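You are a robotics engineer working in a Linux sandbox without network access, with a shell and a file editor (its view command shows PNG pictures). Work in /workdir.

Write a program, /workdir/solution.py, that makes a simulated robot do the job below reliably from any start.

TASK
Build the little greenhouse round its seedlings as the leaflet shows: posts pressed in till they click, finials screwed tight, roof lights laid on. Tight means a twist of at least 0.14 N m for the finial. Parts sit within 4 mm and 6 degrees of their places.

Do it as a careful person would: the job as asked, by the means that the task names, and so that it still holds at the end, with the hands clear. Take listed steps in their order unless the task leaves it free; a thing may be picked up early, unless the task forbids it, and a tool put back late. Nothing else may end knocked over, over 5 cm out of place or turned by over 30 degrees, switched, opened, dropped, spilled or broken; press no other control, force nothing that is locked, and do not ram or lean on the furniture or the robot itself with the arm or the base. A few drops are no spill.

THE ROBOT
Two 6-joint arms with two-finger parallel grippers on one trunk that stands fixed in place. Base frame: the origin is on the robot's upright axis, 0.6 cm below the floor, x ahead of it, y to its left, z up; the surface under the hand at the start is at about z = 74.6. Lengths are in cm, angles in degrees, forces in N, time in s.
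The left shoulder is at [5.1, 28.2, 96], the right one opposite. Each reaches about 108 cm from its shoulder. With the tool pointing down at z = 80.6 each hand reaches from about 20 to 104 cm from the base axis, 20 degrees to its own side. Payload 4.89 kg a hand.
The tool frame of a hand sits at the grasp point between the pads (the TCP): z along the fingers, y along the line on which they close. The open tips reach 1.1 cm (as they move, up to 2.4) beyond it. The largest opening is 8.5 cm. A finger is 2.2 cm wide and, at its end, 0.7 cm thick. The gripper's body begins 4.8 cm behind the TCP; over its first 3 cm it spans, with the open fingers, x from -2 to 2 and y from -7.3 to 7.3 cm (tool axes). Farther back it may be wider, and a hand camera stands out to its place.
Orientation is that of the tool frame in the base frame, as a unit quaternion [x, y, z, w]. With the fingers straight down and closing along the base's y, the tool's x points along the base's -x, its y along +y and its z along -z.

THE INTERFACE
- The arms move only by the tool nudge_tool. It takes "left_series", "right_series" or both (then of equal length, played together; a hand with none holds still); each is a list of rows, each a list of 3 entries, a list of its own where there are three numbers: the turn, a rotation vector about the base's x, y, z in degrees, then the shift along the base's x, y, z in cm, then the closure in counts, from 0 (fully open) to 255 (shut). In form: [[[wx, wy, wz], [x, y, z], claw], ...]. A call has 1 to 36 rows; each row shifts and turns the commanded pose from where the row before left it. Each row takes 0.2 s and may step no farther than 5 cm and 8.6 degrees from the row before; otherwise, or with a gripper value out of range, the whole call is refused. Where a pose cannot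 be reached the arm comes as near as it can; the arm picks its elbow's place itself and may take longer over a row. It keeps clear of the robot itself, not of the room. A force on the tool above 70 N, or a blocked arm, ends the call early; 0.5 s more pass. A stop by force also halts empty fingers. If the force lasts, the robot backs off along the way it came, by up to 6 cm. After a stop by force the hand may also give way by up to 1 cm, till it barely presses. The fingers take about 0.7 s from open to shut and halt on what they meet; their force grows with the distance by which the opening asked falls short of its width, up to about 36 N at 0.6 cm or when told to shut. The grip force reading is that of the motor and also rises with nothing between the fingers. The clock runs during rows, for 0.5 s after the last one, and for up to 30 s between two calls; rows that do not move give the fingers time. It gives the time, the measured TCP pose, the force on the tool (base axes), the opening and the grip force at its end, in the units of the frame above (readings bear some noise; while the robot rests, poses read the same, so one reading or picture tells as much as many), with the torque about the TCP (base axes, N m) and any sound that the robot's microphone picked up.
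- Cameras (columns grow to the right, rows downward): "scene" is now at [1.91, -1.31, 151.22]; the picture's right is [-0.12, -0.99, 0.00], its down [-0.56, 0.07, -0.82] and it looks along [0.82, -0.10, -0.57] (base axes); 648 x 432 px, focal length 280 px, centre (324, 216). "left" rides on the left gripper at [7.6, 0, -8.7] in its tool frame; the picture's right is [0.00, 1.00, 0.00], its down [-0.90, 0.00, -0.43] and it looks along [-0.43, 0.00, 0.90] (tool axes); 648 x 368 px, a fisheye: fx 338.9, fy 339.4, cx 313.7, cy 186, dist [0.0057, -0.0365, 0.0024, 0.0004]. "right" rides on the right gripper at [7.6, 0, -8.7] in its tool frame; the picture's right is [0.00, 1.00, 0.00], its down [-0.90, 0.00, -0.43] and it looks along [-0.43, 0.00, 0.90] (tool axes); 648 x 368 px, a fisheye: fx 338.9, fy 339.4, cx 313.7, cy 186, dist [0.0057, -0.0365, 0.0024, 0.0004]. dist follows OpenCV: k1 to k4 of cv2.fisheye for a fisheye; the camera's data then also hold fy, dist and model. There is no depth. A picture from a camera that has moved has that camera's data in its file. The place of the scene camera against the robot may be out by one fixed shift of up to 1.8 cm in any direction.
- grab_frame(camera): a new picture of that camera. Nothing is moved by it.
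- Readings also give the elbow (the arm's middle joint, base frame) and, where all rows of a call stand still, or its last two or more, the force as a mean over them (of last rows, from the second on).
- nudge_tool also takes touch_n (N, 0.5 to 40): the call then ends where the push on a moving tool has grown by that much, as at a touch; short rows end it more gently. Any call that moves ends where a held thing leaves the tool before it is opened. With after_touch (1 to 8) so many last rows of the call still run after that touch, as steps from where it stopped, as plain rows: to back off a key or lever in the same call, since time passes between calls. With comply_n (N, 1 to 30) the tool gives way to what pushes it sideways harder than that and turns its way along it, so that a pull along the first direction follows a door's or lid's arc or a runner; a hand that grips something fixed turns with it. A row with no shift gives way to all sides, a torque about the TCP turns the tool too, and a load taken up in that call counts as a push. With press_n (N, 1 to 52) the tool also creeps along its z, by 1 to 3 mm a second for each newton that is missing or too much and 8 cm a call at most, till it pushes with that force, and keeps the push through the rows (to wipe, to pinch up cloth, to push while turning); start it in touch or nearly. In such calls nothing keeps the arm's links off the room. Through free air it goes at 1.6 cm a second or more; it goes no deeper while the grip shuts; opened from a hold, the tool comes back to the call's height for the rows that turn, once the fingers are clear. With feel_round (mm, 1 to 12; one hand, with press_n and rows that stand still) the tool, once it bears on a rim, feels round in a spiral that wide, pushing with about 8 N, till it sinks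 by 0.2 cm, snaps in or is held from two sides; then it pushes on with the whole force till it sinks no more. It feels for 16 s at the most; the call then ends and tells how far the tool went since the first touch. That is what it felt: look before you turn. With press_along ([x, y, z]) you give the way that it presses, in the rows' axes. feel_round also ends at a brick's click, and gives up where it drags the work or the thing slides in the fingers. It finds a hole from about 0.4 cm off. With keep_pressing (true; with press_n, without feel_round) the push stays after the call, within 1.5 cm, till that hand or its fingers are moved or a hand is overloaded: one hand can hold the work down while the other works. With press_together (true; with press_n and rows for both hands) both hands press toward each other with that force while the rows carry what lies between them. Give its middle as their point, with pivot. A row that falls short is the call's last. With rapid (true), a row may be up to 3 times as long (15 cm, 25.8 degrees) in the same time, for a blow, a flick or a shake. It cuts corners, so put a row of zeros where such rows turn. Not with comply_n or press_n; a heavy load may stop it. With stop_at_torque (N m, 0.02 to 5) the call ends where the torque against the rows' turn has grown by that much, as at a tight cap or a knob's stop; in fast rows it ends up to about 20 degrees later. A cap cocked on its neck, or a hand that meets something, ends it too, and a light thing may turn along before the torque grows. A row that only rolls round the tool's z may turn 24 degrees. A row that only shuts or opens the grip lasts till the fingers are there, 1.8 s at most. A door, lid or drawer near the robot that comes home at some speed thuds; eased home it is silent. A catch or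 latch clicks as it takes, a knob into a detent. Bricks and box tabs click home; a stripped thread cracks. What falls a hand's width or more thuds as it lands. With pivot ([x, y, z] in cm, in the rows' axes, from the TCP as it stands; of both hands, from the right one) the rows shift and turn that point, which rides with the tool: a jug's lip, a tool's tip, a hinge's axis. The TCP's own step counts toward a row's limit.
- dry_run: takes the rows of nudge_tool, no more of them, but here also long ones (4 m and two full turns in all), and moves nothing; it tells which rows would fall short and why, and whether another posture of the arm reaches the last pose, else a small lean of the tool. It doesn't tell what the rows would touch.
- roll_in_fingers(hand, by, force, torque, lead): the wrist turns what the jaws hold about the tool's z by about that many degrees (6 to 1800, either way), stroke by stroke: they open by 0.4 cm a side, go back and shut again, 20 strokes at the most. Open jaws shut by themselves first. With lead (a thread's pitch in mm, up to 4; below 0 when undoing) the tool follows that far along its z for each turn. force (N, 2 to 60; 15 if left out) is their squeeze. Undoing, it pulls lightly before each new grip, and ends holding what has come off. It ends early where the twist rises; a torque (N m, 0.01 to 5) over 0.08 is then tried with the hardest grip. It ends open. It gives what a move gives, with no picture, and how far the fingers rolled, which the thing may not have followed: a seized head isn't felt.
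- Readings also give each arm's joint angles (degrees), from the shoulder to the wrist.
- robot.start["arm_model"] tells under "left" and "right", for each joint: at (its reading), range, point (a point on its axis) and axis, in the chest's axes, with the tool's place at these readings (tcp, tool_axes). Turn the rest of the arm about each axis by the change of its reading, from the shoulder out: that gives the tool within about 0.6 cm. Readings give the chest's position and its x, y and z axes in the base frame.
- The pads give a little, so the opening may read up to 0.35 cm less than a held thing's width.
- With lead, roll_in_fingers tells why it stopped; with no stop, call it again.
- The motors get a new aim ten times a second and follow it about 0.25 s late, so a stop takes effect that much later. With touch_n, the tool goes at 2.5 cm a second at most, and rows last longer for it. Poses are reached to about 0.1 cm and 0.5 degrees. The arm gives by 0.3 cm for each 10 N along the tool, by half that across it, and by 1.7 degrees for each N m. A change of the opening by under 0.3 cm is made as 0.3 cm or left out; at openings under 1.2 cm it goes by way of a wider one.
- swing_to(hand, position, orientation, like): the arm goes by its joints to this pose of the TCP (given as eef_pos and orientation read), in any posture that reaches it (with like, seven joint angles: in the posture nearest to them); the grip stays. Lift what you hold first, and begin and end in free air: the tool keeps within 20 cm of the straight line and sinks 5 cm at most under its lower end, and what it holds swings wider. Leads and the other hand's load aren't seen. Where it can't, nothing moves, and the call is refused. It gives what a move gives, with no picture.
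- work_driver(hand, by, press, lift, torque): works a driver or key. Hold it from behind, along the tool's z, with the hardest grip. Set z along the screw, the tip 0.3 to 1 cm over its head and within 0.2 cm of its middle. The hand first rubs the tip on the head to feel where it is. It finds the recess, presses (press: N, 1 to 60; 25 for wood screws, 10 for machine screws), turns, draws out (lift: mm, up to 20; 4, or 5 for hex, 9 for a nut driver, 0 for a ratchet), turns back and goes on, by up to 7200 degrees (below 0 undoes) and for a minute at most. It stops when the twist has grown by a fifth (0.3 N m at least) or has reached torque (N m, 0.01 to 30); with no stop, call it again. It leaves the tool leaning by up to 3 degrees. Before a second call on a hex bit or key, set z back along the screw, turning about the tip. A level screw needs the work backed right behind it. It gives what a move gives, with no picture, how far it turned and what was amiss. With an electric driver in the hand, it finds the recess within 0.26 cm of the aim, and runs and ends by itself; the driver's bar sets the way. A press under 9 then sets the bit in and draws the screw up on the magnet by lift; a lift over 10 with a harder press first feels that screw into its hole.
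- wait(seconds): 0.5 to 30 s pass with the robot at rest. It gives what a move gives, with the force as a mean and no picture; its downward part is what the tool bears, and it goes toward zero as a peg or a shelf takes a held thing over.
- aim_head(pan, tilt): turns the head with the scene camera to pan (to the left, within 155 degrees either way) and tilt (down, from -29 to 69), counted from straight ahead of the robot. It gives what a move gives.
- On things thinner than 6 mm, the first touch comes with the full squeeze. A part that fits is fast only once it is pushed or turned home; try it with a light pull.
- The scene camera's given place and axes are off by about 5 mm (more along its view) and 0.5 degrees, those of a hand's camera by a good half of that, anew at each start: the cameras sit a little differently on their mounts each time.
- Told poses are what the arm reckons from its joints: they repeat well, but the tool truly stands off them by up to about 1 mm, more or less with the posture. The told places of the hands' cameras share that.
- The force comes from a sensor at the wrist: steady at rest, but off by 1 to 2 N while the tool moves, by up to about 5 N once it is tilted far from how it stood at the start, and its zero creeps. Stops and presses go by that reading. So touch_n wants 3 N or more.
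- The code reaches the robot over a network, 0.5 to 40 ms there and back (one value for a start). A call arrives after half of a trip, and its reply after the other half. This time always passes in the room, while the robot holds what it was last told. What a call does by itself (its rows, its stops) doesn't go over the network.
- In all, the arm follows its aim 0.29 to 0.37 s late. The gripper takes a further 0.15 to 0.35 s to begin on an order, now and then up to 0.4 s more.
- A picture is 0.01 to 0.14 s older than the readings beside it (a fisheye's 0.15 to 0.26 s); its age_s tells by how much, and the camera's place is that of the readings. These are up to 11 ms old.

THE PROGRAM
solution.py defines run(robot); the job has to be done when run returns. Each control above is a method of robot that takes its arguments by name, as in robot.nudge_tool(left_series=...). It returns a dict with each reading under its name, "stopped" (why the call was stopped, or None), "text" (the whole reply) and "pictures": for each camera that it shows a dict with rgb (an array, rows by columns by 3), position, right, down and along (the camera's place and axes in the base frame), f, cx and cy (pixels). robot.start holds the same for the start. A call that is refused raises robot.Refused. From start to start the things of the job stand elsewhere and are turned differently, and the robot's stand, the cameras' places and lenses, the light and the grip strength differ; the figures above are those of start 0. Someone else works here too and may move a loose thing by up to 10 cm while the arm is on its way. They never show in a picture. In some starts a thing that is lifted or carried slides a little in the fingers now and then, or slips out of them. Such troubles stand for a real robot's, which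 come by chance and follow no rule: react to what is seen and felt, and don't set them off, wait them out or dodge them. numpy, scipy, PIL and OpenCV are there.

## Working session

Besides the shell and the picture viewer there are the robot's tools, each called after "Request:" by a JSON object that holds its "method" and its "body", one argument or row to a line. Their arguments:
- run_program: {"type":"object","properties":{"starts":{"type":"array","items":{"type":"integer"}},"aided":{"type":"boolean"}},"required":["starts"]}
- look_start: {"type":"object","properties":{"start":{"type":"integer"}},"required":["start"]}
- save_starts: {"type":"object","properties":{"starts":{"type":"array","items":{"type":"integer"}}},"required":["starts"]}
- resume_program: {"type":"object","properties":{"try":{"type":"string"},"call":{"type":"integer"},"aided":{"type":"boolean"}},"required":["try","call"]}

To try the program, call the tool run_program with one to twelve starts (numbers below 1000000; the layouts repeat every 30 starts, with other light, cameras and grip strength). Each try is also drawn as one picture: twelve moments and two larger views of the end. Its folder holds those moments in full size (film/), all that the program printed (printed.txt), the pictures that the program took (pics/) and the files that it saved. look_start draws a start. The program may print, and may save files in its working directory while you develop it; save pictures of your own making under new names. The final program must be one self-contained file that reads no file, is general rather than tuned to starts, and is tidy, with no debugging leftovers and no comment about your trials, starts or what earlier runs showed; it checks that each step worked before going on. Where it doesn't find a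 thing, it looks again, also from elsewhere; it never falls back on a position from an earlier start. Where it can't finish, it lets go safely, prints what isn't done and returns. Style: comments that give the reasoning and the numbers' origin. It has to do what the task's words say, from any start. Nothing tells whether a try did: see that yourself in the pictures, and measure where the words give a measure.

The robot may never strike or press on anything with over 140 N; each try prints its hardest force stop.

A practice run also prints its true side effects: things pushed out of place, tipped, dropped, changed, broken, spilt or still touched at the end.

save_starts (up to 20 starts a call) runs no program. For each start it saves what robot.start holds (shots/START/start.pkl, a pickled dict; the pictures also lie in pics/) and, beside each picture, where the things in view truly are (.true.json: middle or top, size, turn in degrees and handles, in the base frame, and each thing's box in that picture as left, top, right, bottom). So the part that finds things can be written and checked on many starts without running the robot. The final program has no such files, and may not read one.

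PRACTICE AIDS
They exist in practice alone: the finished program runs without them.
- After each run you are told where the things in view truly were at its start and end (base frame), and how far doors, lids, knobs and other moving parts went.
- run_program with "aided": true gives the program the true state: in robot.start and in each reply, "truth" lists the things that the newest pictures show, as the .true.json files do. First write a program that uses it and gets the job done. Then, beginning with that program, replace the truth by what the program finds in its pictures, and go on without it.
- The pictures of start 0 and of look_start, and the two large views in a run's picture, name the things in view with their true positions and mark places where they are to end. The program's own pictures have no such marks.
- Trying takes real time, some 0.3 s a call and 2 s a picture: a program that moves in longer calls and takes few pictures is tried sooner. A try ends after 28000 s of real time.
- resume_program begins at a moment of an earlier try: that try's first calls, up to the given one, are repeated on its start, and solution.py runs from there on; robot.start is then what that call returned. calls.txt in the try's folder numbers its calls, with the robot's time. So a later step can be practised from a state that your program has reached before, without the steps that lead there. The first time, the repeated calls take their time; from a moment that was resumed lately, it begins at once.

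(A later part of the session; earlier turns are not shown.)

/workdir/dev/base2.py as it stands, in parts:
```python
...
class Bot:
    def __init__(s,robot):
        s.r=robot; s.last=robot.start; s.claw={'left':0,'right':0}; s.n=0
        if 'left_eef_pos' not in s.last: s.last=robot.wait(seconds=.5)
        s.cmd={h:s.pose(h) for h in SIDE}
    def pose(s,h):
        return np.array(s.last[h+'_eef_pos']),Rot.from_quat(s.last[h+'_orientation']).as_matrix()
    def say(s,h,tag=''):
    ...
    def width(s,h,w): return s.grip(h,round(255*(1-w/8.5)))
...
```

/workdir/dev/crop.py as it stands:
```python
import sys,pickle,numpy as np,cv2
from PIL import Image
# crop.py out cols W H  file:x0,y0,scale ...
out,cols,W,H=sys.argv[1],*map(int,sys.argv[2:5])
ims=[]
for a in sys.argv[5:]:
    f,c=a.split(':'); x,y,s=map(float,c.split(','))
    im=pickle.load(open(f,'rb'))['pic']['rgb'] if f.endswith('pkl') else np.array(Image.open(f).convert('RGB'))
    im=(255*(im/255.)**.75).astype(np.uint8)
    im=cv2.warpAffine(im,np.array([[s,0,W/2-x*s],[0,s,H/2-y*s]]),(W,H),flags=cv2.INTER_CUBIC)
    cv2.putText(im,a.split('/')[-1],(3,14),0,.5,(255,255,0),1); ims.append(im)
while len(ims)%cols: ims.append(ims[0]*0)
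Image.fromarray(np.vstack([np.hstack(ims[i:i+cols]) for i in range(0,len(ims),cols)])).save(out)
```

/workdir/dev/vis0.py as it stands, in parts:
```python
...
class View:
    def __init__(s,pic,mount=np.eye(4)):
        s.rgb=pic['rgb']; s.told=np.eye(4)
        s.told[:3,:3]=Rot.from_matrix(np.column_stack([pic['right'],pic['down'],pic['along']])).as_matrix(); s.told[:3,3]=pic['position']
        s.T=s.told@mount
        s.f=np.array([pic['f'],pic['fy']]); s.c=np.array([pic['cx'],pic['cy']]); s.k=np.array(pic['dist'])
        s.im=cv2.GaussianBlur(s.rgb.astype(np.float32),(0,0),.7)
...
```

View /workdir/view/m.png

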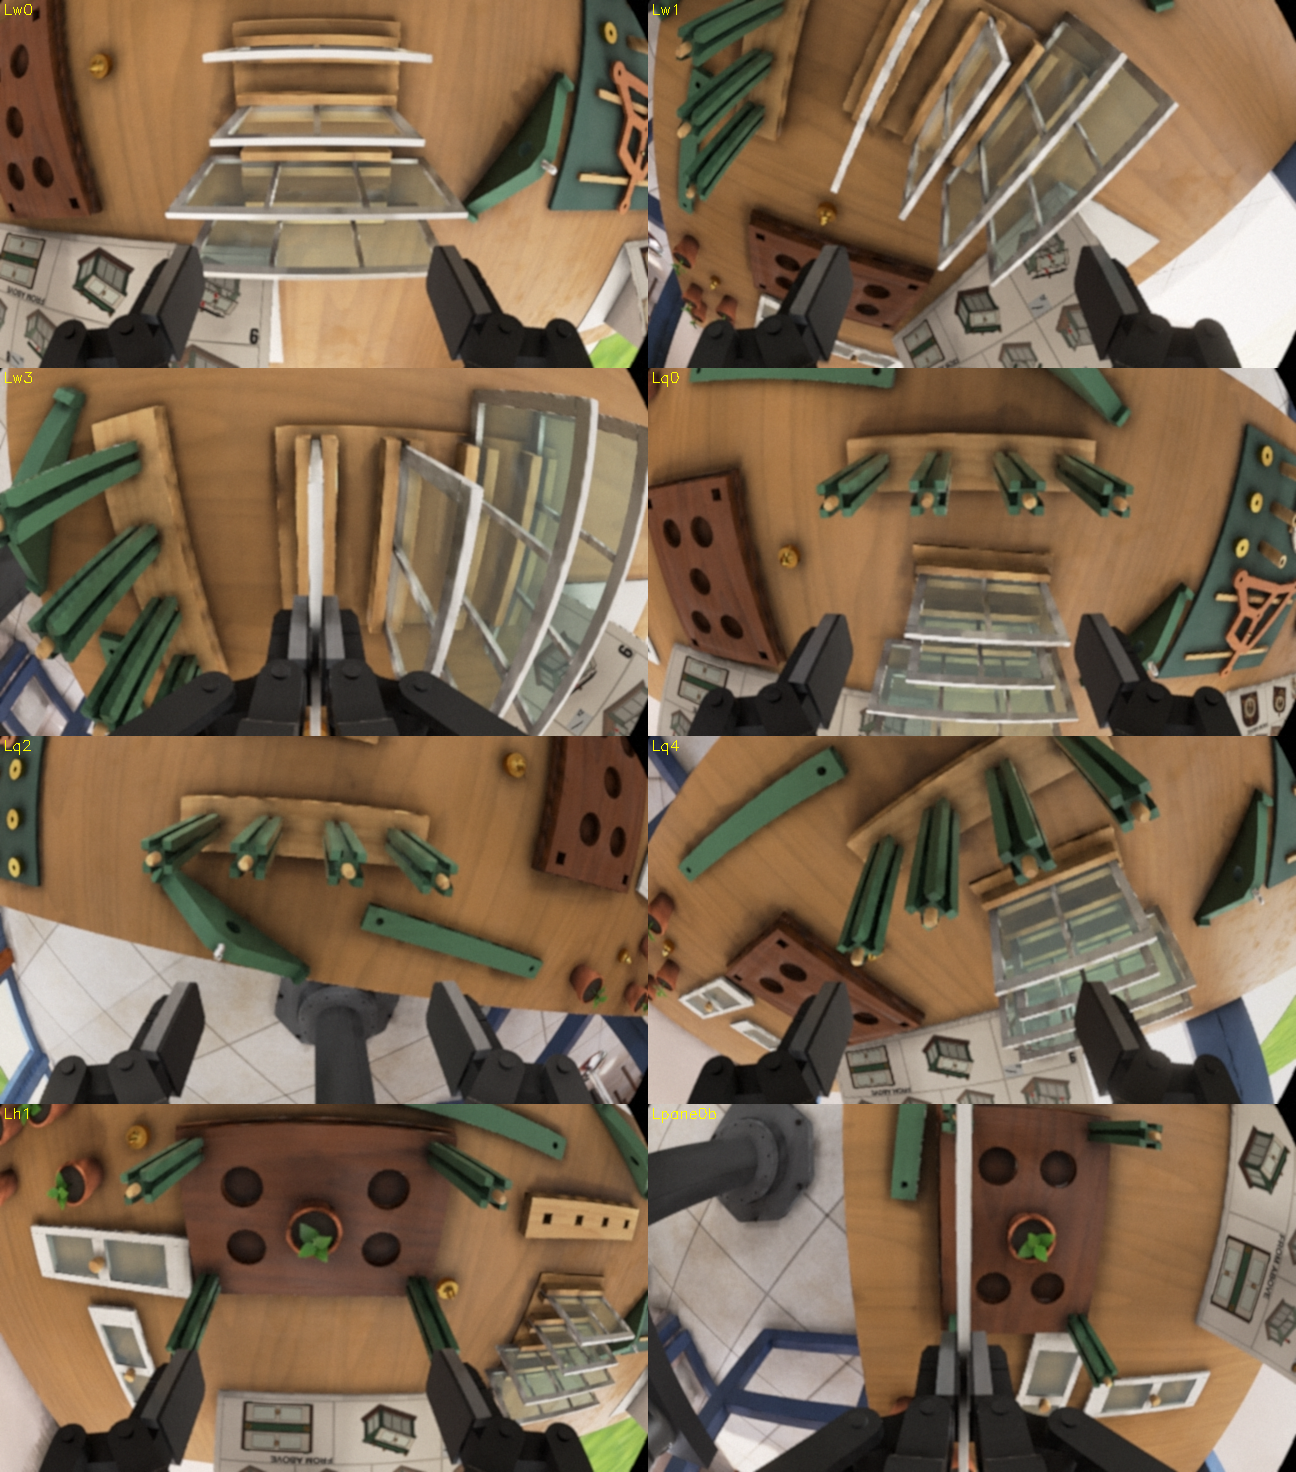

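```bash
cd /workdir && python dev/crop.py view/m.png 2 640 480 runs/007_start16/S3l.pkl:150,300,3.4 runs/007_start16/S3l.pkl:490,300,3.4 runs/004_start0/Rshut.pkl:315,295,3.2 runs/007_start16/S3l.pkl:455,270,8
```

```text
(no output)
```

View /workdir/view/m.png

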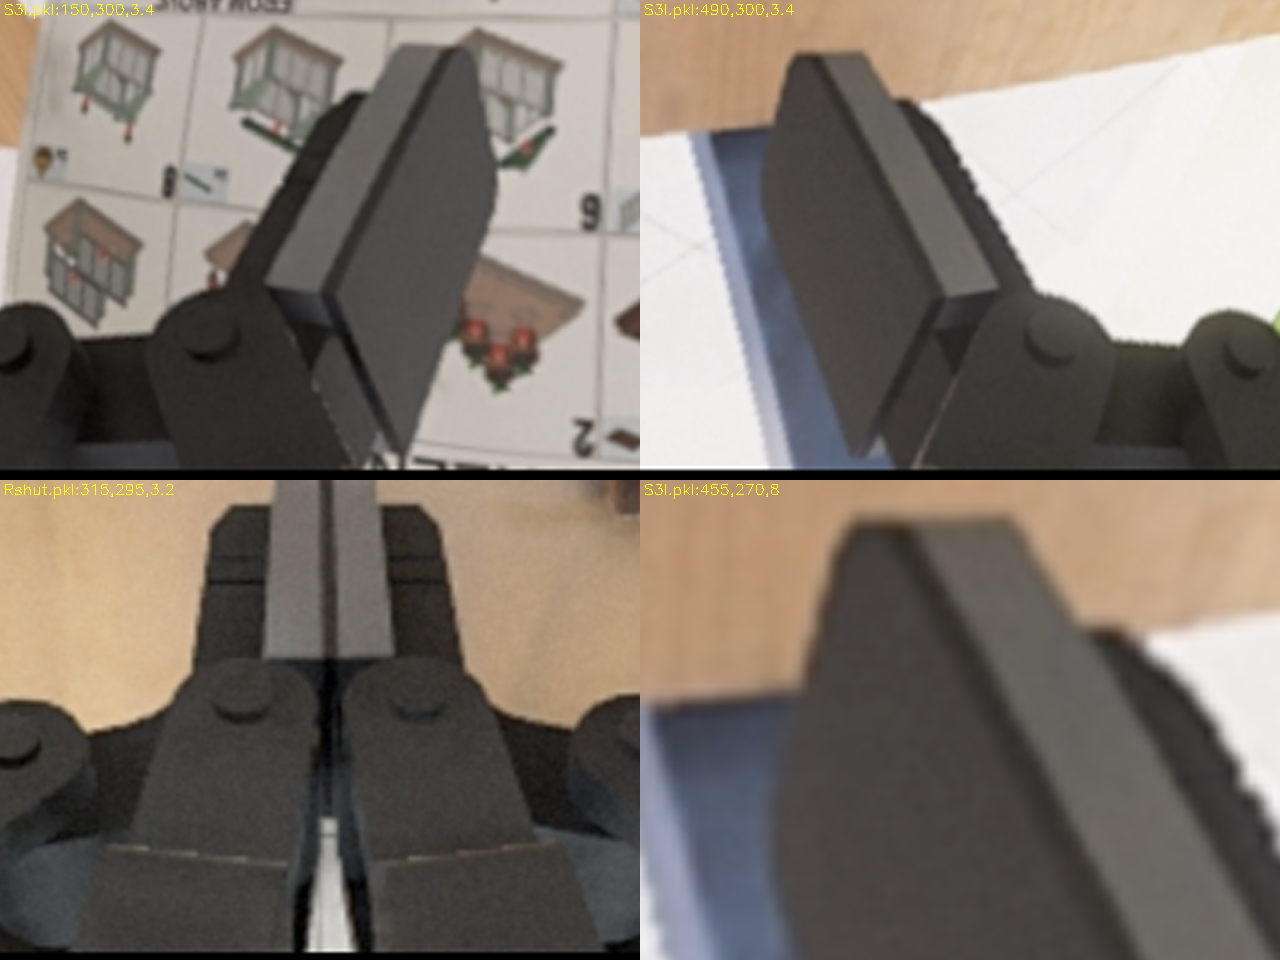

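```bash
mkdir -p /workdir/src && cd /workdir && cat > src/00_head.py <<'E'
"""Builds the little greenhouse round its seedlings.

Lengths are in cm, angles in degrees; poses are 4x4 matrices.
"""
import itertools

import cv2
import numpy as np
from numpy.linalg import inv, norm
from scipy import ndimage
from scipy.spatial import ConvexHull
from scipy.spatial.transform import Rotation

E
cat > src/10_geometry.py <<'E'

# ---------------------------------------------------------------- geometry

def pose(shift=(0, 0, 0), turn=(0, 0, 0)):
    """The pose with this origin and this rotation vector."""
    T = np.eye(4)
    T[:3, :3] = Rotation.from_rotvec(np.radians(turn)).as_matrix()
    T[:3, 3] = shift
    return T


def upright(x=0, y=0, z=0, yaw=0):
    return pose((x, y, z), (0, 0, yaw))


def apply(T, points):
    return np.asarray(points) @ T[:3, :3].T + T[:3, 3]


def turn_of(T):
    return np.degrees(Rotation.from_matrix(T[:3, :3]).as_rotvec())


def yaw_of(T):
    return np.degrees(np.arctan2(T[1, 0], T[0, 0]))


def unit(v):
    return v / (norm(v, axis=-1, keepdims=True) + 1e-12)


def dot(a, b):
    return (a * b).sum(-1)


def ramp(value, zero, one):
    return np.clip((value - zero) / (one - zero), 0, 1)


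def box(paint, *spans):
    """A span is a pair of limits or half a width."""
    return paint, list(itertools.product(*[s if np.ndim(s) else (-s, s) for s in spans]))


def lathe(paint, profile, x=0, y=0, sides=16):
    """An upright round solid from (radius, height) pairs."""
    angles = (np.arange(sides) + 0.5) * 2 * np.pi / sides
    grow = 2 / (1 + np.cos(np.pi / sides))      # the polygon straddles the circle
    return paint, [(x + grow * r * np.cos(a), y + grow * r * np.sin(a), z)
                   for r, z in profile for a in angles]


def slab(paint, outline, half):
    """An outline in x and z, drawn out along y."""
    return paint, [(x, y, z) for x, z in outline for y in (-half, half)]


class Shape:
    """A union of painted convex solids, with sample points along their edges."""

    def __init__(self, *solids, spacing=0.3):
        planes, edges, self.starts = [], [], []
        self.paints = np.array([PAINTS.index(paint) for paint, _ in solids])
        self.corners = np.vstack([points for _, points in solids]).astype(float)
        self.middle = (self.corners.min(0) + self.corners.max(0)) / 2
        self.radius = norm(self.corners - self.middle, axis=1).max()
        for paint, (_, points) in zip(self.paints, solids):
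            hull = ConvexHull(points)
            self.starts.append(len(planes))
            planes += list(np.unique(hull.equations.round(6), axis=0))
            for i, j in ((i, j) for i, near in enumerate(hull.neighbors) for j in near if i < j):
                one, other = hull.equations[[i, j], :3]
                if one @ other < 0.9999:
                    a, b = hull.points[np.intersect1d(hull.simplices[i], hull.simplices[j])]
                    count = int(np.clip(round(norm(b - a) / spacing), 1, 16))
                    edges += [[*(a + (b - a) * (k + 1) / (count + 1)), *unit(b - a), *one, *other, paint]
                              for k in range(count)]
        self.planes = np.array(planes, np.float32)
        self.edges = np.array(edges)

    def cast(self, origin, rays):
        """The distance to the first hit of each ray (inf for a miss), and the paint there."""
        slope = rays.astype(np.float32) @ self.planes[:, :3].T + np.float32(1e-12)
        depth = -(self.planes @ [*origin, 1]).astype(np.float32) / slope
        enter = np.maximum.reduceat(np.where(slope < 0, depth, -np.inf), self.starts, axis=1)
        leave = np.minimum.reduceat(np.where(slope > 0, depth, np.inf), self.starts, axis=1)
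        enter[(enter > leave) | (enter < 0)] = np.inf
        return enter.min(1), self.paints[enter.argmin(1)]

    def distance(self, points, down=None):
        """Roughly how far points lie outside. With `down`, all below a solid counts as inside it."""
        gaps = points.astype(np.float32) @ self.planes[:, :3].T + self.planes[:, 3]
        if down is not None:
            gaps[:, self.planes[:, :3] @ down > 0.8] = -np.inf
        return np.maximum.reduceat(gaps, self.starts, axis=1).min(1)

E
cat > src/20_shapes.py <<'E'

# ---------------------------------------------------------------- the kit
# All sizes and colours are measured from the hand cameras' pictures. A part's origin is the
# middle of the face it stands on, x its length, y its thickness.

COLOURS = {
    'table': (150, 105, 65), 'wood': (185, 140, 90), 'red': (88, 50, 40), 'dark': (25, 17, 13),
    'green': (42, 72, 48), 'white': (195, 192, 190), 'clay': (125, 62, 35), 'leaf': (65, 115, 40),
    'brass': (150, 108, 25), 'steel': (150, 148, 140), 'black': (52, 48, 46), 'paper': (170, 165, 155),
    'other': (0, 0, 0)}
PAINTS = list(COLOURS)
BOTH = (-1, 1)
SOCKETS = [(9.8 * i, 6.3 * j) for i in BOTH for j in BOTH]
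SEATS = [(0, 0)] + [(6 * i, 2.8 * j) for i in BOTH for j in BOTH]
DECK = 2.4                  # top of the plinth
EAVES = DECK + 10           # top of the posts
RIDGE = EAVES + 4.7         # top of the gables


def pane_shape(half):
    return Shape(box('white', half, 0.2, (0, 0.7)), box('white', half, 0.2, (9.1, 9.8)),
                 *[box('white', (i * half, i * (half - 0.7)), 0.2, (0, 9.8)) for i in BOTH], spacing=0.2)


SHAPES = {
    'plinth': Shape(box('red', 11.8, 8.3, (0, 0.6)), box('red', 11.4, 7.9, (0, DECK)),
                    *[box('dark', (x - 0.62, x + 0.62), (y - 0.62, y + 0.62), (DECK, DECK + 0.005))
                      for x, y in SOCKETS],
                    *[lathe('dark', [(1.8, DECK), (1.8, DECK + 0.005)], x, y) for x, y in SEATS]),
    'pot': Shape(lathe('clay', [(1.55, 0), (2.0, 3.3)]), lathe('clay', [(2.15, 3.3), (2.15, 4)], sides=24),
                 lathe('dark', [(1.6, 4), (1.6, 4.005)]),
                 lathe('other', [(0.2, 4), (1.7, 5), (1.5, 6.2)], sides=8)),
    'post': Shape(box('green', 0.5, 0.5, (0, 10)), box('wood', 0.6, 0.6, (-1.2, 0)),
                  *[box('green', (0.35 * i, 0.9 * i), (0.35 * j, 0.9 * j), (0, 10)) for i in BOTH for j in BOTH],
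                  lathe('wood', [(0.3, 10), (0.3, 10.8)], sides=10)),
    'long pane': pane_shape(9.25),
    'short pane': pane_shape(5.75),
    'gable': Shape(slab('green', [(i * x, z) for i in BOTH for x, z in ((7.5, 0), (7.5, 1.05), (1.2, 4.7))], 0.9),
                   *[slab('green', [(i * x, z) for x, z in
                                    ((7.4, 0), (7.5, 1.05), (7.85, 1.7), (8.6, 1.3), (8.6, 0))], 0.9) for i in BOTH],
                   lathe('steel', [(0.3, 4.7), (0.3, 6.6)], sides=10)),
    'beam': Shape(box('green', 11.2, 1.2, (0, 1)),
                  *[lathe('dark', [(0.38, 1), (0.38, 1.005)], 9.8 * i, sides=10) for i in BOTH]),
    'finial': Shape(lathe('brass', [(1.1, 0), (1.1, 1.2)], sides=24),
                    lathe('brass', [(0.45, 1.2), (0.45, 1.9), (0.05, 2.7)], sides=8)),
    'roof light': Shape(box('white', 10.7, 3.5, (0.6, 1.2)), box('white', 8.5, 2, (0, 0.6)),
                        lathe('wood', [(0.7, 1.2), (0.7, 2.8)], sides=12)),
    'post rack': Shape(box('table', 10, 2.2, (0, 1.8))),
    'pane rack': Shape(box('table', 6, 9, (0, 0.6)),
                       *[box('table', 5.4, (y - 1, y + 1), (0, 2.2)) for y in (-6.75, -2.25, 2.25, 6.75)]),
}


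def tip_reach(width):
    """How far the finger tips stand beyond the TCP: they swing on links 5.7 cm long."""
    return np.sqrt(5.715 ** 2 - (width / 2 - 0.49) ** 2) - 3.255


def fingers_shape(width):
    """The pads exactly, for they show how the camera sits, and the links behind them roughly."""
    y, z, solids = width / 2, tip_reach(width), []
    for i in BOTH:
        solids += [box('black', 1.1, (i * y, i * (y + 0.75)), (z - 3.75, z)),
                   box('other', 0.8, (i * (y + 0.7), i * (y + 1.5)), (z - 4, z - 0.5)),
                   ('other', [(x, i * b, c) for x in (-1.9, 1.9) for b, c in
                              ((y + 0.6, z - 3.7), (y + 3, z - 3.9), (6.5, -7), (0.6, -7))])]
    return Shape(*solids, spacing=0.2)


class Thing:
    """Something in the room. With a parent (a rack, the plinth, a hand) it moves along with that."""

    def __init__(self, kind, T=None, parent=None, shape=None):
        self.kind, self.parent = kind, parent
        self.local = np.eye(4) if T is None else T
        self.shape = shape or SHAPES[kind]

    @property
    def T(self):
        return self.parent.T @ self.local if self.parent else self.local

    @T.setter
    def T(self, T):
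        self.local = inv(self.parent.T) @ T if self.parent else T

    def attach(self, parent):
        T = self.T
        self.parent = parent
        self.T = T

E
cat > src/30_edges.py <<'E'

# ---------------------------------------------------------------- measuring by outlines

# Shade changes brightness far more than hue, so hue counts for more in telling two paints apart.
OPPONENTS = np.array([[0.13, 0.13, 0.13], [1, -1, 0], [0.35, 0.35, -0.7]], np.float32)
SHADES = np.array(list(COLOURS.values())) @ OPPONENTS.T


class View:
    """A picture from a hand's fisheye camera."""

    def __init__(self, picture, hand):
        self.hand, self.rgb = hand, np.ascontiguousarray(picture['rgb'])
        axes = np.column_stack([picture['right'], picture['down'], picture['along']])
        self.told = pose(picture['position'], turn_of(axes))
        self.focal = np.array([picture['f'], picture['fy']])
        self.centre = np.array([picture['cx'], picture['cy']])
        self.lens = [*picture['dist'][::-1], 1]
        self.fingers = Thing('fingers', hand.T, shape=fingers_shape(hand.width))
        self.image = cv2.GaussianBlur(self.rgb.astype(np.float32), (0, 0), 0.7) @ OPPONENTS.T

    @property
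    def T(self):
        return self.told @ self.hand.mount

    def project(self, points):
        local = apply(inv(self.T), points)
        radius = np.hypot(local[..., 0], local[..., 1]) + 1e-9
        angle = np.minimum(np.arctan2(radius, local[..., 2]), 1.4)
        return local[..., :2] * (angle * np.polyval(self.lens, angle ** 2) / radius)[..., None] * self.focal + self.centre

    def shows(self, pixels, border=4):
        """The lens leaves the picture's corners black beyond about 330 px from its centre."""
        size = np.array(self.rgb.shape[1::-1])
        return ((pixels > border) & (pixels < size - 1 - border)).all(-1) & (norm(pixels - self.centre, axis=-1) < 320)

    def cast(self, things, rays):
        """The distance and paint of the first thing on each ray."""
        origin = self.T[:3, 3]
        depth, paint = np.full(len(rays), np.inf), np.full(len(rays), PAINTS.index('other'))
        for thing in [self.fingers, *things]:
            T, shape = thing.T, thing.shape
            toward = apply(T, shape.middle) - origin
            near = np.flatnonzero(toward @ toward - (rays @ toward) ** 2 < shape.radius ** 2)
            if len(near):
                hit, hit_paint = shape.cast(apply(inv(T), origin), rays[near] @ T[:3, :3])
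                first = hit < depth[near]
                depth[near[first]], paint[near[first]] = hit[first], hit_paint[first]
        return depth, paint


class Outline:
    """The visible outline of a thing in a view, and how the picture's colour changes across it."""

    STEP = 0.5      # px between the samples across an edge

    def __init__(self, view, thing, things, reach):
        self.view, self.thing, self.reach = view, thing, reach
        T, edges = thing.T, thing.shape.edges
        sight = edges[:, :3] - apply(inv(T), view.T[:3, 3])
        keep = (dot(sight, edges[:, 6:9]) * dot(sight, edges[:, 9:12]) < 0) & view.shows(
            view.project(apply(T, edges[:, :3])))
        edges, sight = edges[keep], sight[keep]
        out = unit(np.cross(sight, edges[:, 3:6]))
        out *= np.sign(dot(out, edges[:, 6:9] + edges[:, 9:12]))[:, None]
        # One ray grazes the edge, to see if it is hidden; two pass 1.7 px to either side of it.
        rays = np.vstack([unit(unit(sight) + k * out) for k in (1e-4, -0.005, 0.005)]) @ T[:3, :3].T
        depth, paint = (a.reshape(3, -1) for a in view.cast(things, rays))
        step = SHADES[paint[1]] - SHADES[paint[2]]
        keep = ((depth[0] > norm(sight, axis=1) - 0.1) & (paint[1] == edges[:, 12]) & (norm(step, axis=1) > 20)
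                & (paint[1:] != PAINTS.index('other')).all(0))
        self.points, self.paints, step = edges[keep, :3], paint[1:, keep].T, step[keep]
        self.pixels = view.project(apply(T, self.points))
        along = unit(view.project(apply(T, self.points + 0.01 * edges[keep, 3:6])) - self.pixels)
        across = view.project(apply(T, self.points + 0.01 * out[keep])) - self.pixels
        self.across = unit(across - along * dot(across, along)[:, None])
        self.steps = np.arange(-reach, reach + 0.1, self.STEP)
        self.contrast = np.zeros((len(self.points), len(self.steps)))
        if len(self.points):
            wider = np.arange(-reach - 1, reach + 1.1, self.STEP)
            line = self.pixels[:, None] + self.across[:, None] * wider[:, None]
            colour = sum(cv2.remap(view.image, (line + k * along[:, None]).astype(np.float32), None,
                                   cv2.INTER_LINEAR, borderMode=cv2.BORDER_REPLICATE) for k in (-1, 0, 1)) / 3
            inside = dot(colour, (step / dot(step, step)[:, None])[:, None])
            self.contrast = inside[:, :-4] - inside[:, 4:]      # share of the expected step, over 2 px
        # Every crest of the contrast is a place where the edge may be.
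        before, at, after = self.contrast[:, :-2], self.contrast[:, 1:-1], self.contrast[:, 2:]
        crest = (at > before) & (at >= after)
        self.places = self.steps[1:-1] + crest * self.STEP / 2 * (before - after) / np.minimum(before - 2 * at + after, -1e-9)
        self.strength = crest * ramp(at, 0.08, 0.4)

    def offsets(self):
        """How far the modelled outline has moved outward since the picture was sampled, in px."""
        return dot(self.view.project(apply(self.thing.T, self.points)) - self.pixels, self.across)


def align(pairs, things, place, spread):
    """Fits the parameters of place(x), which are expected within `spread` of 0, so that the outlines of
    the (view, thing) pairs fall on edges. Returns x, its uncertainty, and the share of outline found."""
    spread = np.array(spread, float)
    x, random = np.zeros(len(spread)), np.random.default_rng(0)
    for reach, tolerances in ((20, (2.5, 1.5, 1)), (4, (1, 0.8, 0.8))):
        place(x * spread)
        outlines = [Outline(view, thing, things, reach) for view, thing in pairs]
        places = np.vstack([o.places for o in outlines])
        strength = np.vstack([o.strength for o in outlines])
        if len(places) < 8:
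            place(0 * spread)
            return Fit(0 * spread, spread, 0, outlines)
        slopes = []
        for axis in np.eye(len(x)):
            place((x + 0.01 * axis) * spread)
            slopes.append(np.concatenate([o.offsets() for o in outlines]) / 0.01)
        slopes, rows, move = np.array(slopes).T, np.arange(len(places)), 0 * x
        if reach > 4:
            # Neighbouring edges are easily mistaken, so first draw many poses and keep the best.
            for scale, blur in ((1, 4), (0.4, 3), (0.15, 2)):
                bell = np.exp(-0.5 * (np.arange(-3 * blur, 3 * blur + 1) / blur) ** 2)
                support = np.exp(ndimage.grey_dilation(np.log(strength + 1e-6), structure=np.log(bell)[None]))
                draws = move + scale * np.vstack([0 * x, random.normal(size=(600, len(x)))])
                columns = np.rint((draws @ slopes.T + reach) / Outline.STEP - 1).astype(int)
                score = support[rows, np.clip(columns, 0, support.shape[1] - 1)].mean(1)
                move = draws[np.argmax(score - 0.004 * dot(draws, draws))]
        for tolerance in np.repeat(tolerances, 2):
            misses = places - (slopes @ move)[:, None]
            weights = strength * np.exp(-0.5 * (misses / tolerance) ** 2)
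            best = weights.argmax(1)
            weight = weights[rows, best]
            information = slopes.T @ (slopes * weight[:, None]) + np.eye(len(x))
            move = np.linalg.solve(information, slopes.T @ (weight * places[rows, best]) - x)
        x += move
    place(x * spread)
    return Fit(x * spread, np.sqrt(np.diag(inv(information))) * spread, np.mean(weight > 0.15), outlines)


class Fit:
    def __init__(self, change, doubt, share, outlines):
        self.change, self.doubt, self.share, self.outlines = change, doubt, share, outlines
        self.count = sum(len(o.points) for o in outlines)


def refit(thing, views, things, spread, about=None):
    """Corrects the pose of a thing, with all that rides on it. `spread` holds three shifts and three
    turns, in the axes of the pose `about` (by default the thing's own)."""
    start = thing.T
    about = start if about is None else about
    rest = inv(about) @ start

    def place(x):
        thing.T = about @ pose(x[:3], x[3:]) @ rest

    family = [thing] + [t for t in things if t.parent is thing]
    return align([(view, t) for view in views for t in family], things, place, spread)

E
cat > dev/lib.py <<'E'
import glob,pickle,json,os,sys,time
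for _f in sorted(glob.glob('/workdir/src/*.py')): exec(compile(open(_f).read(),_f,'exec'))
from PIL import Image
np.set_printoptions(precision=3,suppress=True,linewidth=200)
class H:
    def __init__(s,name,mount=None): s.name=name; s.mount=np.eye(4) if mount is None else mount
def load(f,hands):
    d=pickle.load(open(f,'rb')); h=hands[d['hand']]; l=d['last']; n=d['hand']
    h.T=pose(l[n+'_eef_pos'],Rotation.from_quat(l[n+'_orientation']).as_rotvec(degrees=True)); h.width=l[n+'_width']
    v=View(d['pic'],h); v.d=d; v.name=f.split('/')[-1][:-4]; return v
def hands0(): return {'left':H('left',np.load('/workdir/dev/mL0.npy')),'right':H('right',np.load('/workdir/dev/mR0.npy'))}
def hands(): return {'left':H('left'),'right':H('right')}
def overlay(v,outlines,s=2,crop=None,gam=.75):
    im=(255*(v.rgb/255.)**gam).astype(np.uint8)
    os_=[o for o in outlines if o.view is v and len(o.points)]
    if crop and os_:
        P=np.vstack([o.pixels for o in os_]); c=(P.min(0)+P.max(0))/2; W,Hh=crop
        s=min(8,W/(np.ptp(P[:,0])+24),Hh/(np.ptp(P[:,1])+24)); off=np.array([W/2,Hh/2])-c*s
    elif crop: W,Hh=crop; s=W/648; off=np.zeros(2)
    else: W,Hh=int(648*s),int(368*s); off=np.zeros(2)
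    im=cv2.warpAffine(im,np.array([[s,0,off[0]],[0,s,off[1]]]),(W,Hh),flags=cv2.INTER_CUBIC)
    for o in os_:
        d=o.offsets(); w=(o.strength*np.exp(-.5*((o.places-d[:,None])/.8)**2)).max(1)
        for p,k in zip(v.project(apply(o.thing.T,o.points))*s+off,w):
            cv2.circle(im,(int(p[0]*16),int(p[1]*16)),20,(0,255,255) if k>.15 else (255,0,255),-1,cv2.LINE_AA,4)
    cv2.putText(im,getattr(v,'name',''),(3,14),0,.5,(255,255,0),1)
    return im
def save(ims,cols,f='/workdir/view/m.png'):
    Hh=max(i.shape[0] for i in ims);W=max(i.shape[1] for i in ims)
    ims=[np.pad(i,((0,Hh-i.shape[0]),(0,W-i.shape[1]),(0,0))) for i in ims]
    while len(ims)%cols: ims.append(ims[0]*0)
    Image.fromarray(np.vstack([np.hstack(ims[i:i+cols]) for i in range(0,len(ims),cols)])).save(f)
def truths(s):
    seen={}
    for f in glob.glob(f'/workdir/shots/{s}/pics/*.true.json'):
        for t in json.load(open(f))['things']: seen[(t['name'],tuple(np.round(t['centre'])))]=t
    for f in glob.glob(f'/workdir/runs/007_start{s}/S*.pkl'):
        for t in pickle.load(open(f,'rb'))['truth'] or []: seen[(t['name'],tuple(np.round(t['centre'])))]=t
    return list(seen.values())
E
cat > dev/t1.py <<'E'
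from lib import *
print(truths(0)[:3])
table=Thing('table',upright(0,0,74.55),shape=Shape(box('table',(50,130),100,(-2,0))))
ims=[]
for s in (1,2,4,7,8,10,11,13,16,17):
    Hs=hands(); V=[load(f,Hs) for f in sorted(glob.glob(f'runs/007_start{s}/S*.pkl'))]
    t=[t for t in truths(s) if 'plinth' in t['name']][0]
    z=t['centre'][2]-1.2; table.T=upright(0,0,z)
    T0=upright(*t['centre'][:2],z,t['yaw'])
    pl=Thing('plinth',T0)
    def place(x):
        pl.T=T0@upright(*x[:4]); Hs['left'].mount=pose(x[4:7],x[7:10]); Hs['right'].mount=pose(x[10:13],x[13:16])
    t0=time.time()
    f=align([(v,t) for v in V for t in (pl,v.fingers)],[table,pl],place,[.1,.1,.1,.5]+[.2,.2,.2,.3,.3,.3]*2)
    print(s,f.change,round(f.share,2),f.count,round(time.time()-t0,1))
    if s==16: print(f.doubt); save([overlay(v,f.outlines,1) for v in V[:6]],2)
E
PYTHONPATH=dev python dev/t1.py
```

```text
Traceback (most recent call last):
  File "/workdir/dev/t1.py", line 1, in <module>
    from lib import *
  File "/workdir/dev/lib.py", line 2, in <module>
    for _f in sorted(glob.glob('/workdir/src/*.py')): exec(compile(open(_f).read(),_f,'exec'))
                                                      ~~~~^^^^^^^^^^^^^^^^^^^^^^^^^^^^^^^^^^^^
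  File "/workdir/src/00_head.py", line 7, in <module>
    import cv2
ModuleNotFoundError: No module named 'cv2'
```

View /workdir/view/m.png

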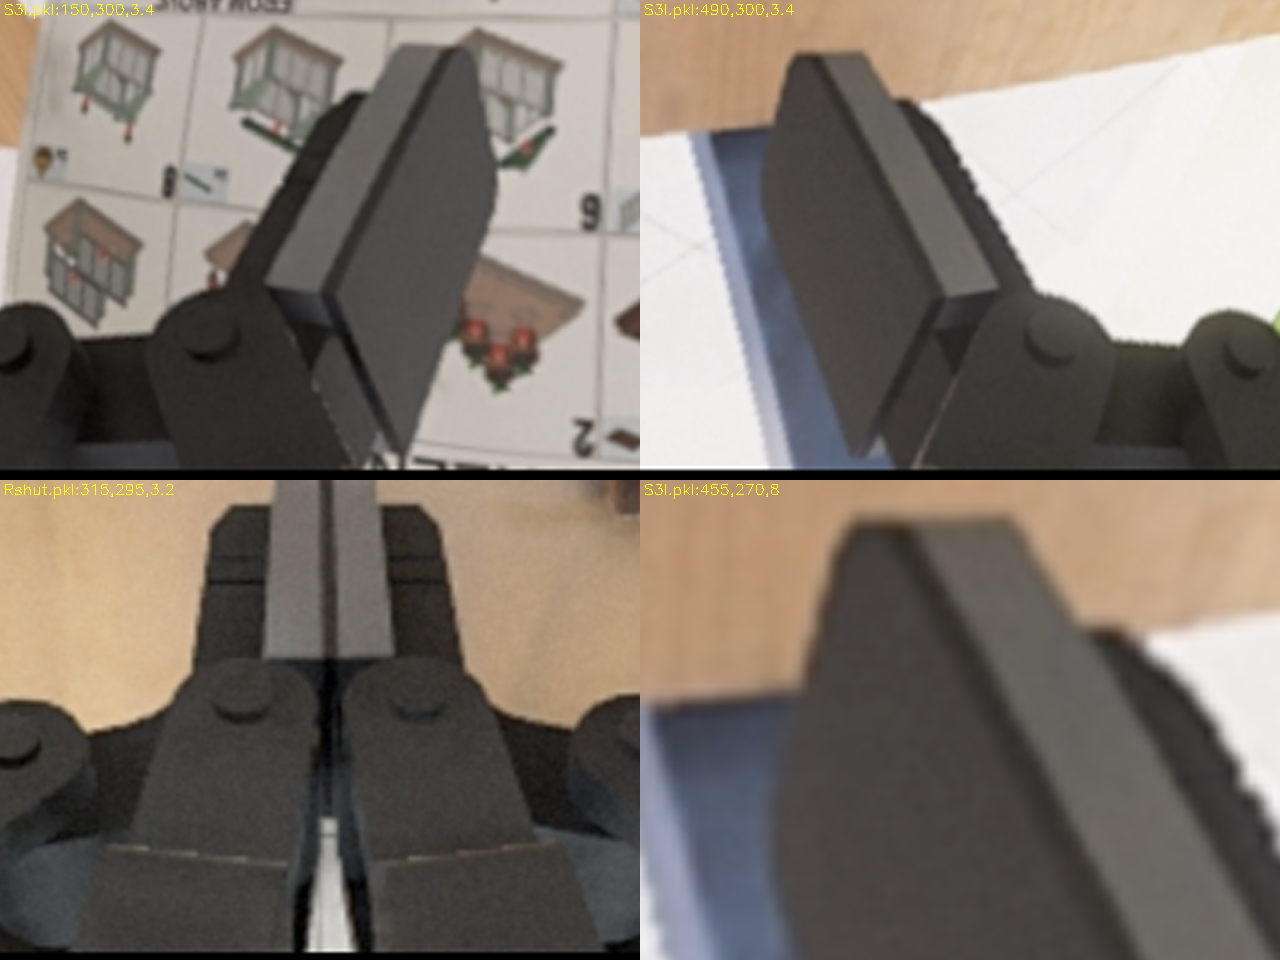

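```bash
cd /workdir && python dev/t1.py
```

```text
[{'name': 'greenhouse plinth', 'centre': [82.2, -7.6, 75.8], 'size': [23.6, 16.6, 2.4], 'yaw': -176.0, 'tilt': 0, 'foot_top_z': [74.6, 77.0], 'box': [74, 228, 167, 329]}, {'name': 'potted seedling', 'centre': [64.5, -14.6, 77.7], 'size': [4.3, 4.3, 6.2], 'yaw': -169.0, 'tilt': 0, 'foot_top_z': [74.6, 80.8], 'box': [51, 193, 84, 229]}, {'name': 'potted seedling', 'centre': [71.3, -30.1, 77.7], 'size': [4.3, 4.3, 6.2], 'yaw': 173.0, 'tilt': 0, 'foot_top_z': [74.6, 80.8], 'box': [13, 222, 41, 256]}]
1 [ 0.135  0.239 -0.04  -0.209 -0.038  0.069  0.086 -0.077  0.469 -0.065 -0.177 -0.044 -0.213  0.233  0.581  0.466] 0.79 2367 0.1
2 [ 0.004 -0.1   -0.026  0.223  0.04   0.106 -0.628 -0.16  -0.12  -0.073  0.126  0.203 -0.327 -0.112 -0.297  0.248] 0.86 2447 0.1
4 [ 0.038 -0.021 -0.125 -0.055 -0.04  -0.047 -0.178 -0.316  0.207  0.008 -0.071  0.105 -0.091 -0.082 -0.029 -0.035] 0.84 2427 0.1
7 [ 0.104  0.111 -0.031  0.007 -0.292  0.184 -0.169 -0.18  -0.061 -0.119  0.271 -0.156 -0.048 -0.188  0.276  0.121] 0.87 2469 0.1
8 [ 0.048 -0.165 -0.091 -0.187  0.161  0.041 -0.096 -0.135  0.263  0.138 -0.039  0.119 -0.662 -0.35   0.051  0.056] 0.88 2399 0.1
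10 [ 0.106 -0.013 -0.144  0.208 -0.198  0.353  0.069 -0.062  0.139 -0.356  0.121  0.147  0.021  0.076  0.053 -0.026] 0.85 2327 0.1
11 [-0.024  0.101 -0.086 -0.092  0.005  0.112  0.077 -0.077 -0.212  0.158  0.521 -0.027  0.052  0.187  0.182  0.45 ] 0.84 2256 0.1
13 [ 0.015 -0.02  -0.058  0.275  0.063 -0.176 -0.118 -0.166  0.415 -0.227  0.112  0.176  0.33  -0.024  0.064  0.177] 0.86 2248 0.1
16 [-0.006  0.082 -0.165 -0.006 -0.26   0.045  0.492  0.167  0.209 -0.553  0.311  0.284 -0.14   0.095 -0.078 -0.037] 0.84 2331 0.1
[0.025 0.035 0.03  0.051 0.009 0.015 0.014 0.054 0.039 0.025 0.008 0.016 0.013 0.05  0.027 0.031]
17 [ 0.077  0.136  0.089 -0.382 -0.049 -0.089 -0.001  0.157  0.261 -0.237 -0.012  0.129 -0.244 -0.176  0.137 -0.169] 0.83 2335 0.1
```

View /workdir/view/m.png

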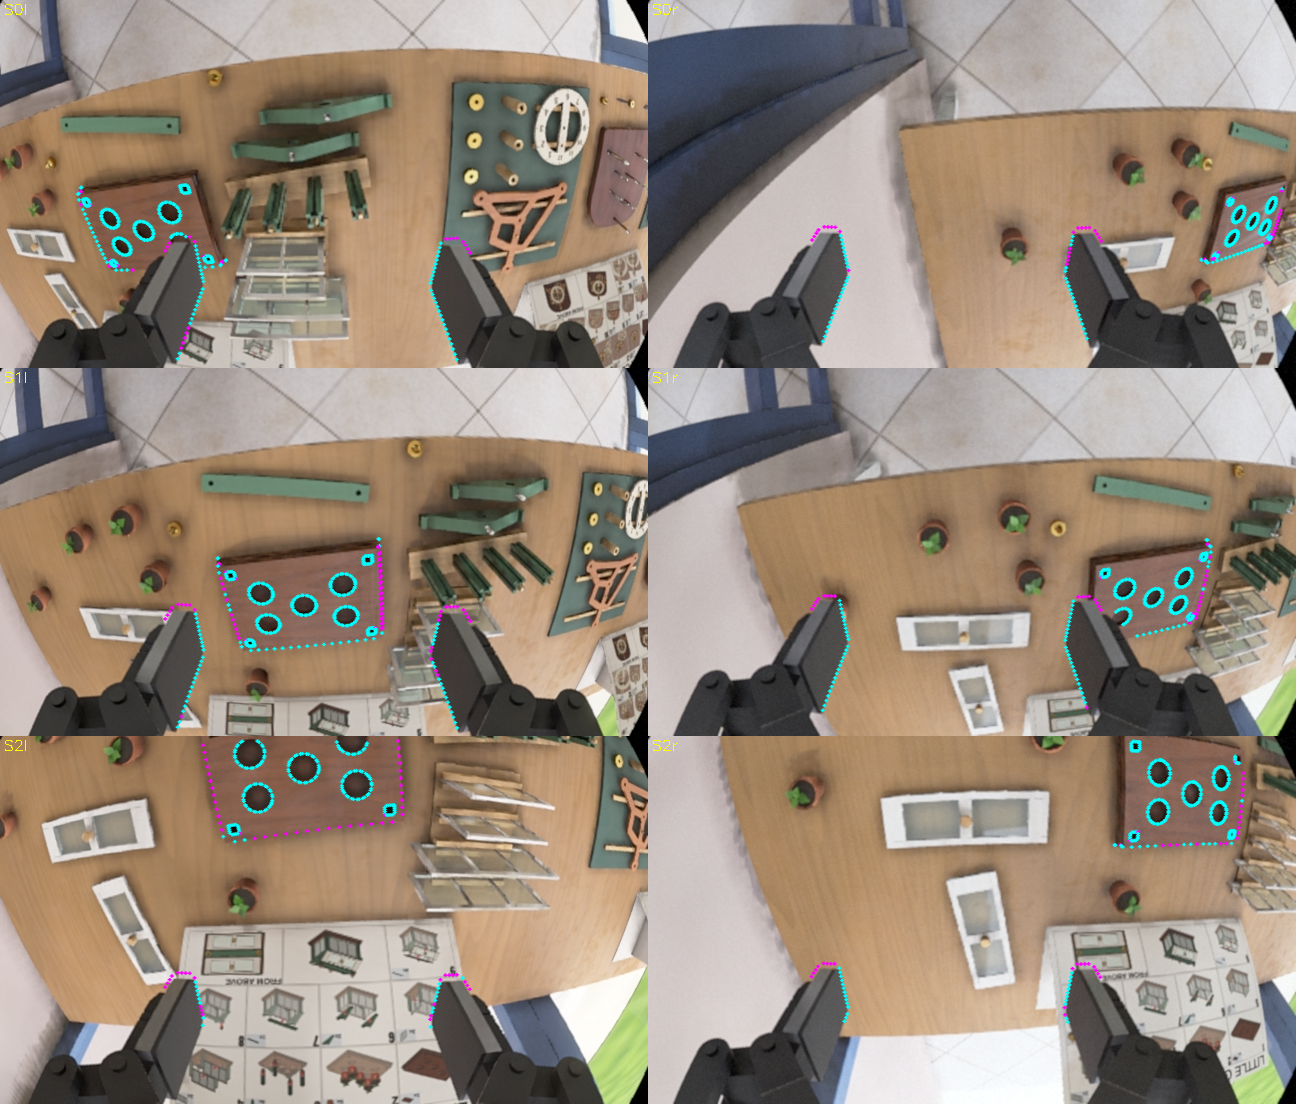

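```bash
cd /workdir && cat >> dev/lib.py <<'E'
from scipy.spatial import cKDTree
def shape_mode():
    """outline points follow a rebuilt shape"""
    def offsets(self):
        if not len(self.points): return np.zeros(0)
        P=self.thing.shape.edges[:,:3]; d,i=cKDTree(P).query(self.points)
        Q=np.where((d<.03)[:,None],P[i],self.points)
        return dot(self.view.project(apply(self.thing.T,Q))-self.pixels,self.across)
    Outline.offsets=offsets
def flat(z): return Thing('table',upright(0,0,z),shape=Shape(box('table',(40,130),100,(-2,-.5))))
E
cat > dev/t2.py <<'E'
from lib import *
shape_mode()
S=(1,2,4,7,8,10,11,13,16,17); D=[]
for s in S:
    Hs=hands(); V=[load(f,Hs) for f in sorted(glob.glob(f'runs/007_start{s}/S*.pkl'))]
    t=[t for t in truths(s) if 'plinth' in t['name']][0]
    T0=upright(*t['centre'][:2],t['centre'][2]-1.2,t['yaw']); D.append((Hs,V,T0,Thing('plinth',T0)))
def fs(p):
    so=[];y=4.25;z=1.05
    for i in BOTH:
        so+=[box('black',(p[0],p[1]),(i*p[2],i*p[3]),(z-3.75,p[4])),box('other', 0.8, (i * (y + 0.7), i * (y + 1.5)), (z - 4, z - 0.5)),
                   ('other', [(x, i * b, c) for x in (-1.9, 1.9) for b, c in((y + 0.6, z - 3.7), (y + 3, z - 3.9), (6.5, -7), (0.6, -7))])]
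    return Shape(*so,spacing=.2)
p0=np.array([-1.0,.9,4.25,5.,1.0]); x0=np.zeros(16*len(S))
for it in range(3):
    for k,(Hs,V,T0,pl) in enumerate(D):
        sh=fs(p0)
        for v in V: v.fingers.shape=sh
        def place(x):
            pl.T=T0@upright(*x[:4]); Hs['left'].mount=pose(x[4:7],x[7:10]); Hs['right'].mount=pose(x[10:13],x[13:16])
        f=align([(v,t) for v in V for t in (pl,v.fingers)],[flat(72),pl],place,[.1,.1,.1,.5]+[.2,.2,.2,.3,.3,.3]*2)
        x0[16*k:16*k+16]=f.change; D[k]=(Hs,V,T0,pl); pl.f=f
        if it==2: print(S[k],f.change,round(f.share,2))
    # joint linear solve
    n=len(x0)+5; A=np.zeros((n,n)); b=np.zeros(n); sig=np.r_[np.tile([.08,.08,.08,.4]+[.2,.2,.2,.25,.25,.25]*2,len(S)),[.3]*5]
    for k,(Hs,V,T0,pl) in enumerate(D):
        def ev(x,p):
            pl.T=T0@upright(*x[:4]); Hs['left'].mount=pose(x[4:7],x[7:10]); Hs['right'].mount=pose(x[10:13],x[13:16]); sh=fs(p)
            for v in V: v.fingers.shape=sh
            return np.concatenate([o.offsets() for o in pl.f.outlines])
        z=np.r_[x0[16*k:16*k+16],p0]; r0=ev(z[:16],z[16:])
        J=np.stack([(ev((z+1e-3*e)[:16],(z+1e-3*e)[16:])-r0)/1e-3 for e in np.eye(21)],1); ev(z[:16],z[16:])
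        P=np.vstack([o.places for o in pl.f.outlines])-r0[:,None]; W=np.vstack([o.strength for o in pl.f.outlines])*np.exp(-.5*(P/(3,1.5,1)[it])**2)
        i=W.argmax(1); r=P[np.arange(len(i)),i]; w=W.max(1)*.2
        idx=np.r_[16*k:16*k+16,n-5:n]; A[np.ix_(idx,idx)]+=J.T@(J*w[:,None]); b[idx]+=J.T@(w*r)
    A+=np.diag(1/sig**2); b[:-5]-=x0/sig[:-5]**2
    d=np.linalg.solve(A,b); p0=p0+d[-5:]; print(p0,np.sqrt(np.diag(inv(A)))[-5:])
X=x0.reshape(-1,16); print(X.mean(0),X.std(0))
save([overlay(D[k][1][j],[o for o in D[k][3].f.outlines if o.thing.kind=='fingers'],crop=(1200,420)) for k,j in((0,2),(3,3),(5,1))],1)
E
python dev/t2.py
```

```text
[-0.965  0.969  4.227  5.043  0.977] [0.066 0.054 0.03  0.036 0.061]
[-0.961  0.975  4.226  5.043  0.97 ] [0.063 0.051 0.028 0.034 0.055]
1 [ 0.035 -0.013 -0.076 -0.222 -0.335  0.203  0.168 -0.154  0.637 -0.025 -0.122  0.05  -0.227  0.083  0.336  0.408] 0.86
2 [-0.024 -0.117 -0.061  0.213  0.022  0.168 -0.617 -0.074 -0.112 -0.019  0.134  0.143 -0.346 -0.134 -0.337  0.245] 0.89
4 [ 0.018 -0.033 -0.16  -0.044 -0.044 -0.107 -0.18  -0.332  0.227 -0.005 -0.064  0.086 -0.082 -0.065 -0.043 -0.044] 0.85
7 [ 0.126  0.114 -0.037 -0.019 -0.306  0.317 -0.179 -0.057 -0.057 -0.057  0.28  -0.235 -0.064 -0.265  0.235  0.138] 0.9
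8 [ 0.028 -0.132 -0.157 -0.208  0.137  0.064 -0.091 -0.071  0.292  0.204 -0.027  0.07  -0.685 -0.335 -0.008  0.048] 0.91
10 [ 0.11  -0.089 -0.131  0.199 -0.2    0.3    0.017 -0.05   0.15  -0.352  0.121  0.089 -0.025  0.088  0.055 -0.014] 0.87
11 [-0.015  0.08  -0.158 -0.116 -0.02   0.119  0.081 -0.058 -0.145  0.196  0.564  0.084  0.038  0.296  0.111  0.363] 0.87
13 [ 0.012 -0.058 -0.077  0.262  0.067 -0.035 -0.104 -0.042  0.382 -0.147  0.126  0.112  0.308 -0.082  0.001  0.172] 0.89
16 [-0.015  0.016 -0.181 -0.009 -0.261 -0.02   0.471  0.172  0.211 -0.558  0.314  0.226 -0.168  0.113 -0.09  -0.032] 0.87
17 [ 0.106  0.073  0.07  -0.377 -0.052 -0.147 -0.029  0.179  0.27  -0.246 -0.011  0.052 -0.263 -0.183  0.135 -0.165] 0.88
[-0.964  0.973  4.229  5.045  0.974] [0.062 0.051 0.028 0.034 0.055]
[ 0.038 -0.016 -0.097 -0.032 -0.099  0.086 -0.046 -0.049  0.185 -0.101  0.132  0.068 -0.151 -0.048  0.04   0.112] [0.053 0.081 0.073 0.199 0.156 0.155 0.265 0.139 0.228 0.224 0.198 0.112 0.248 0.183 0.176 0.177]
```

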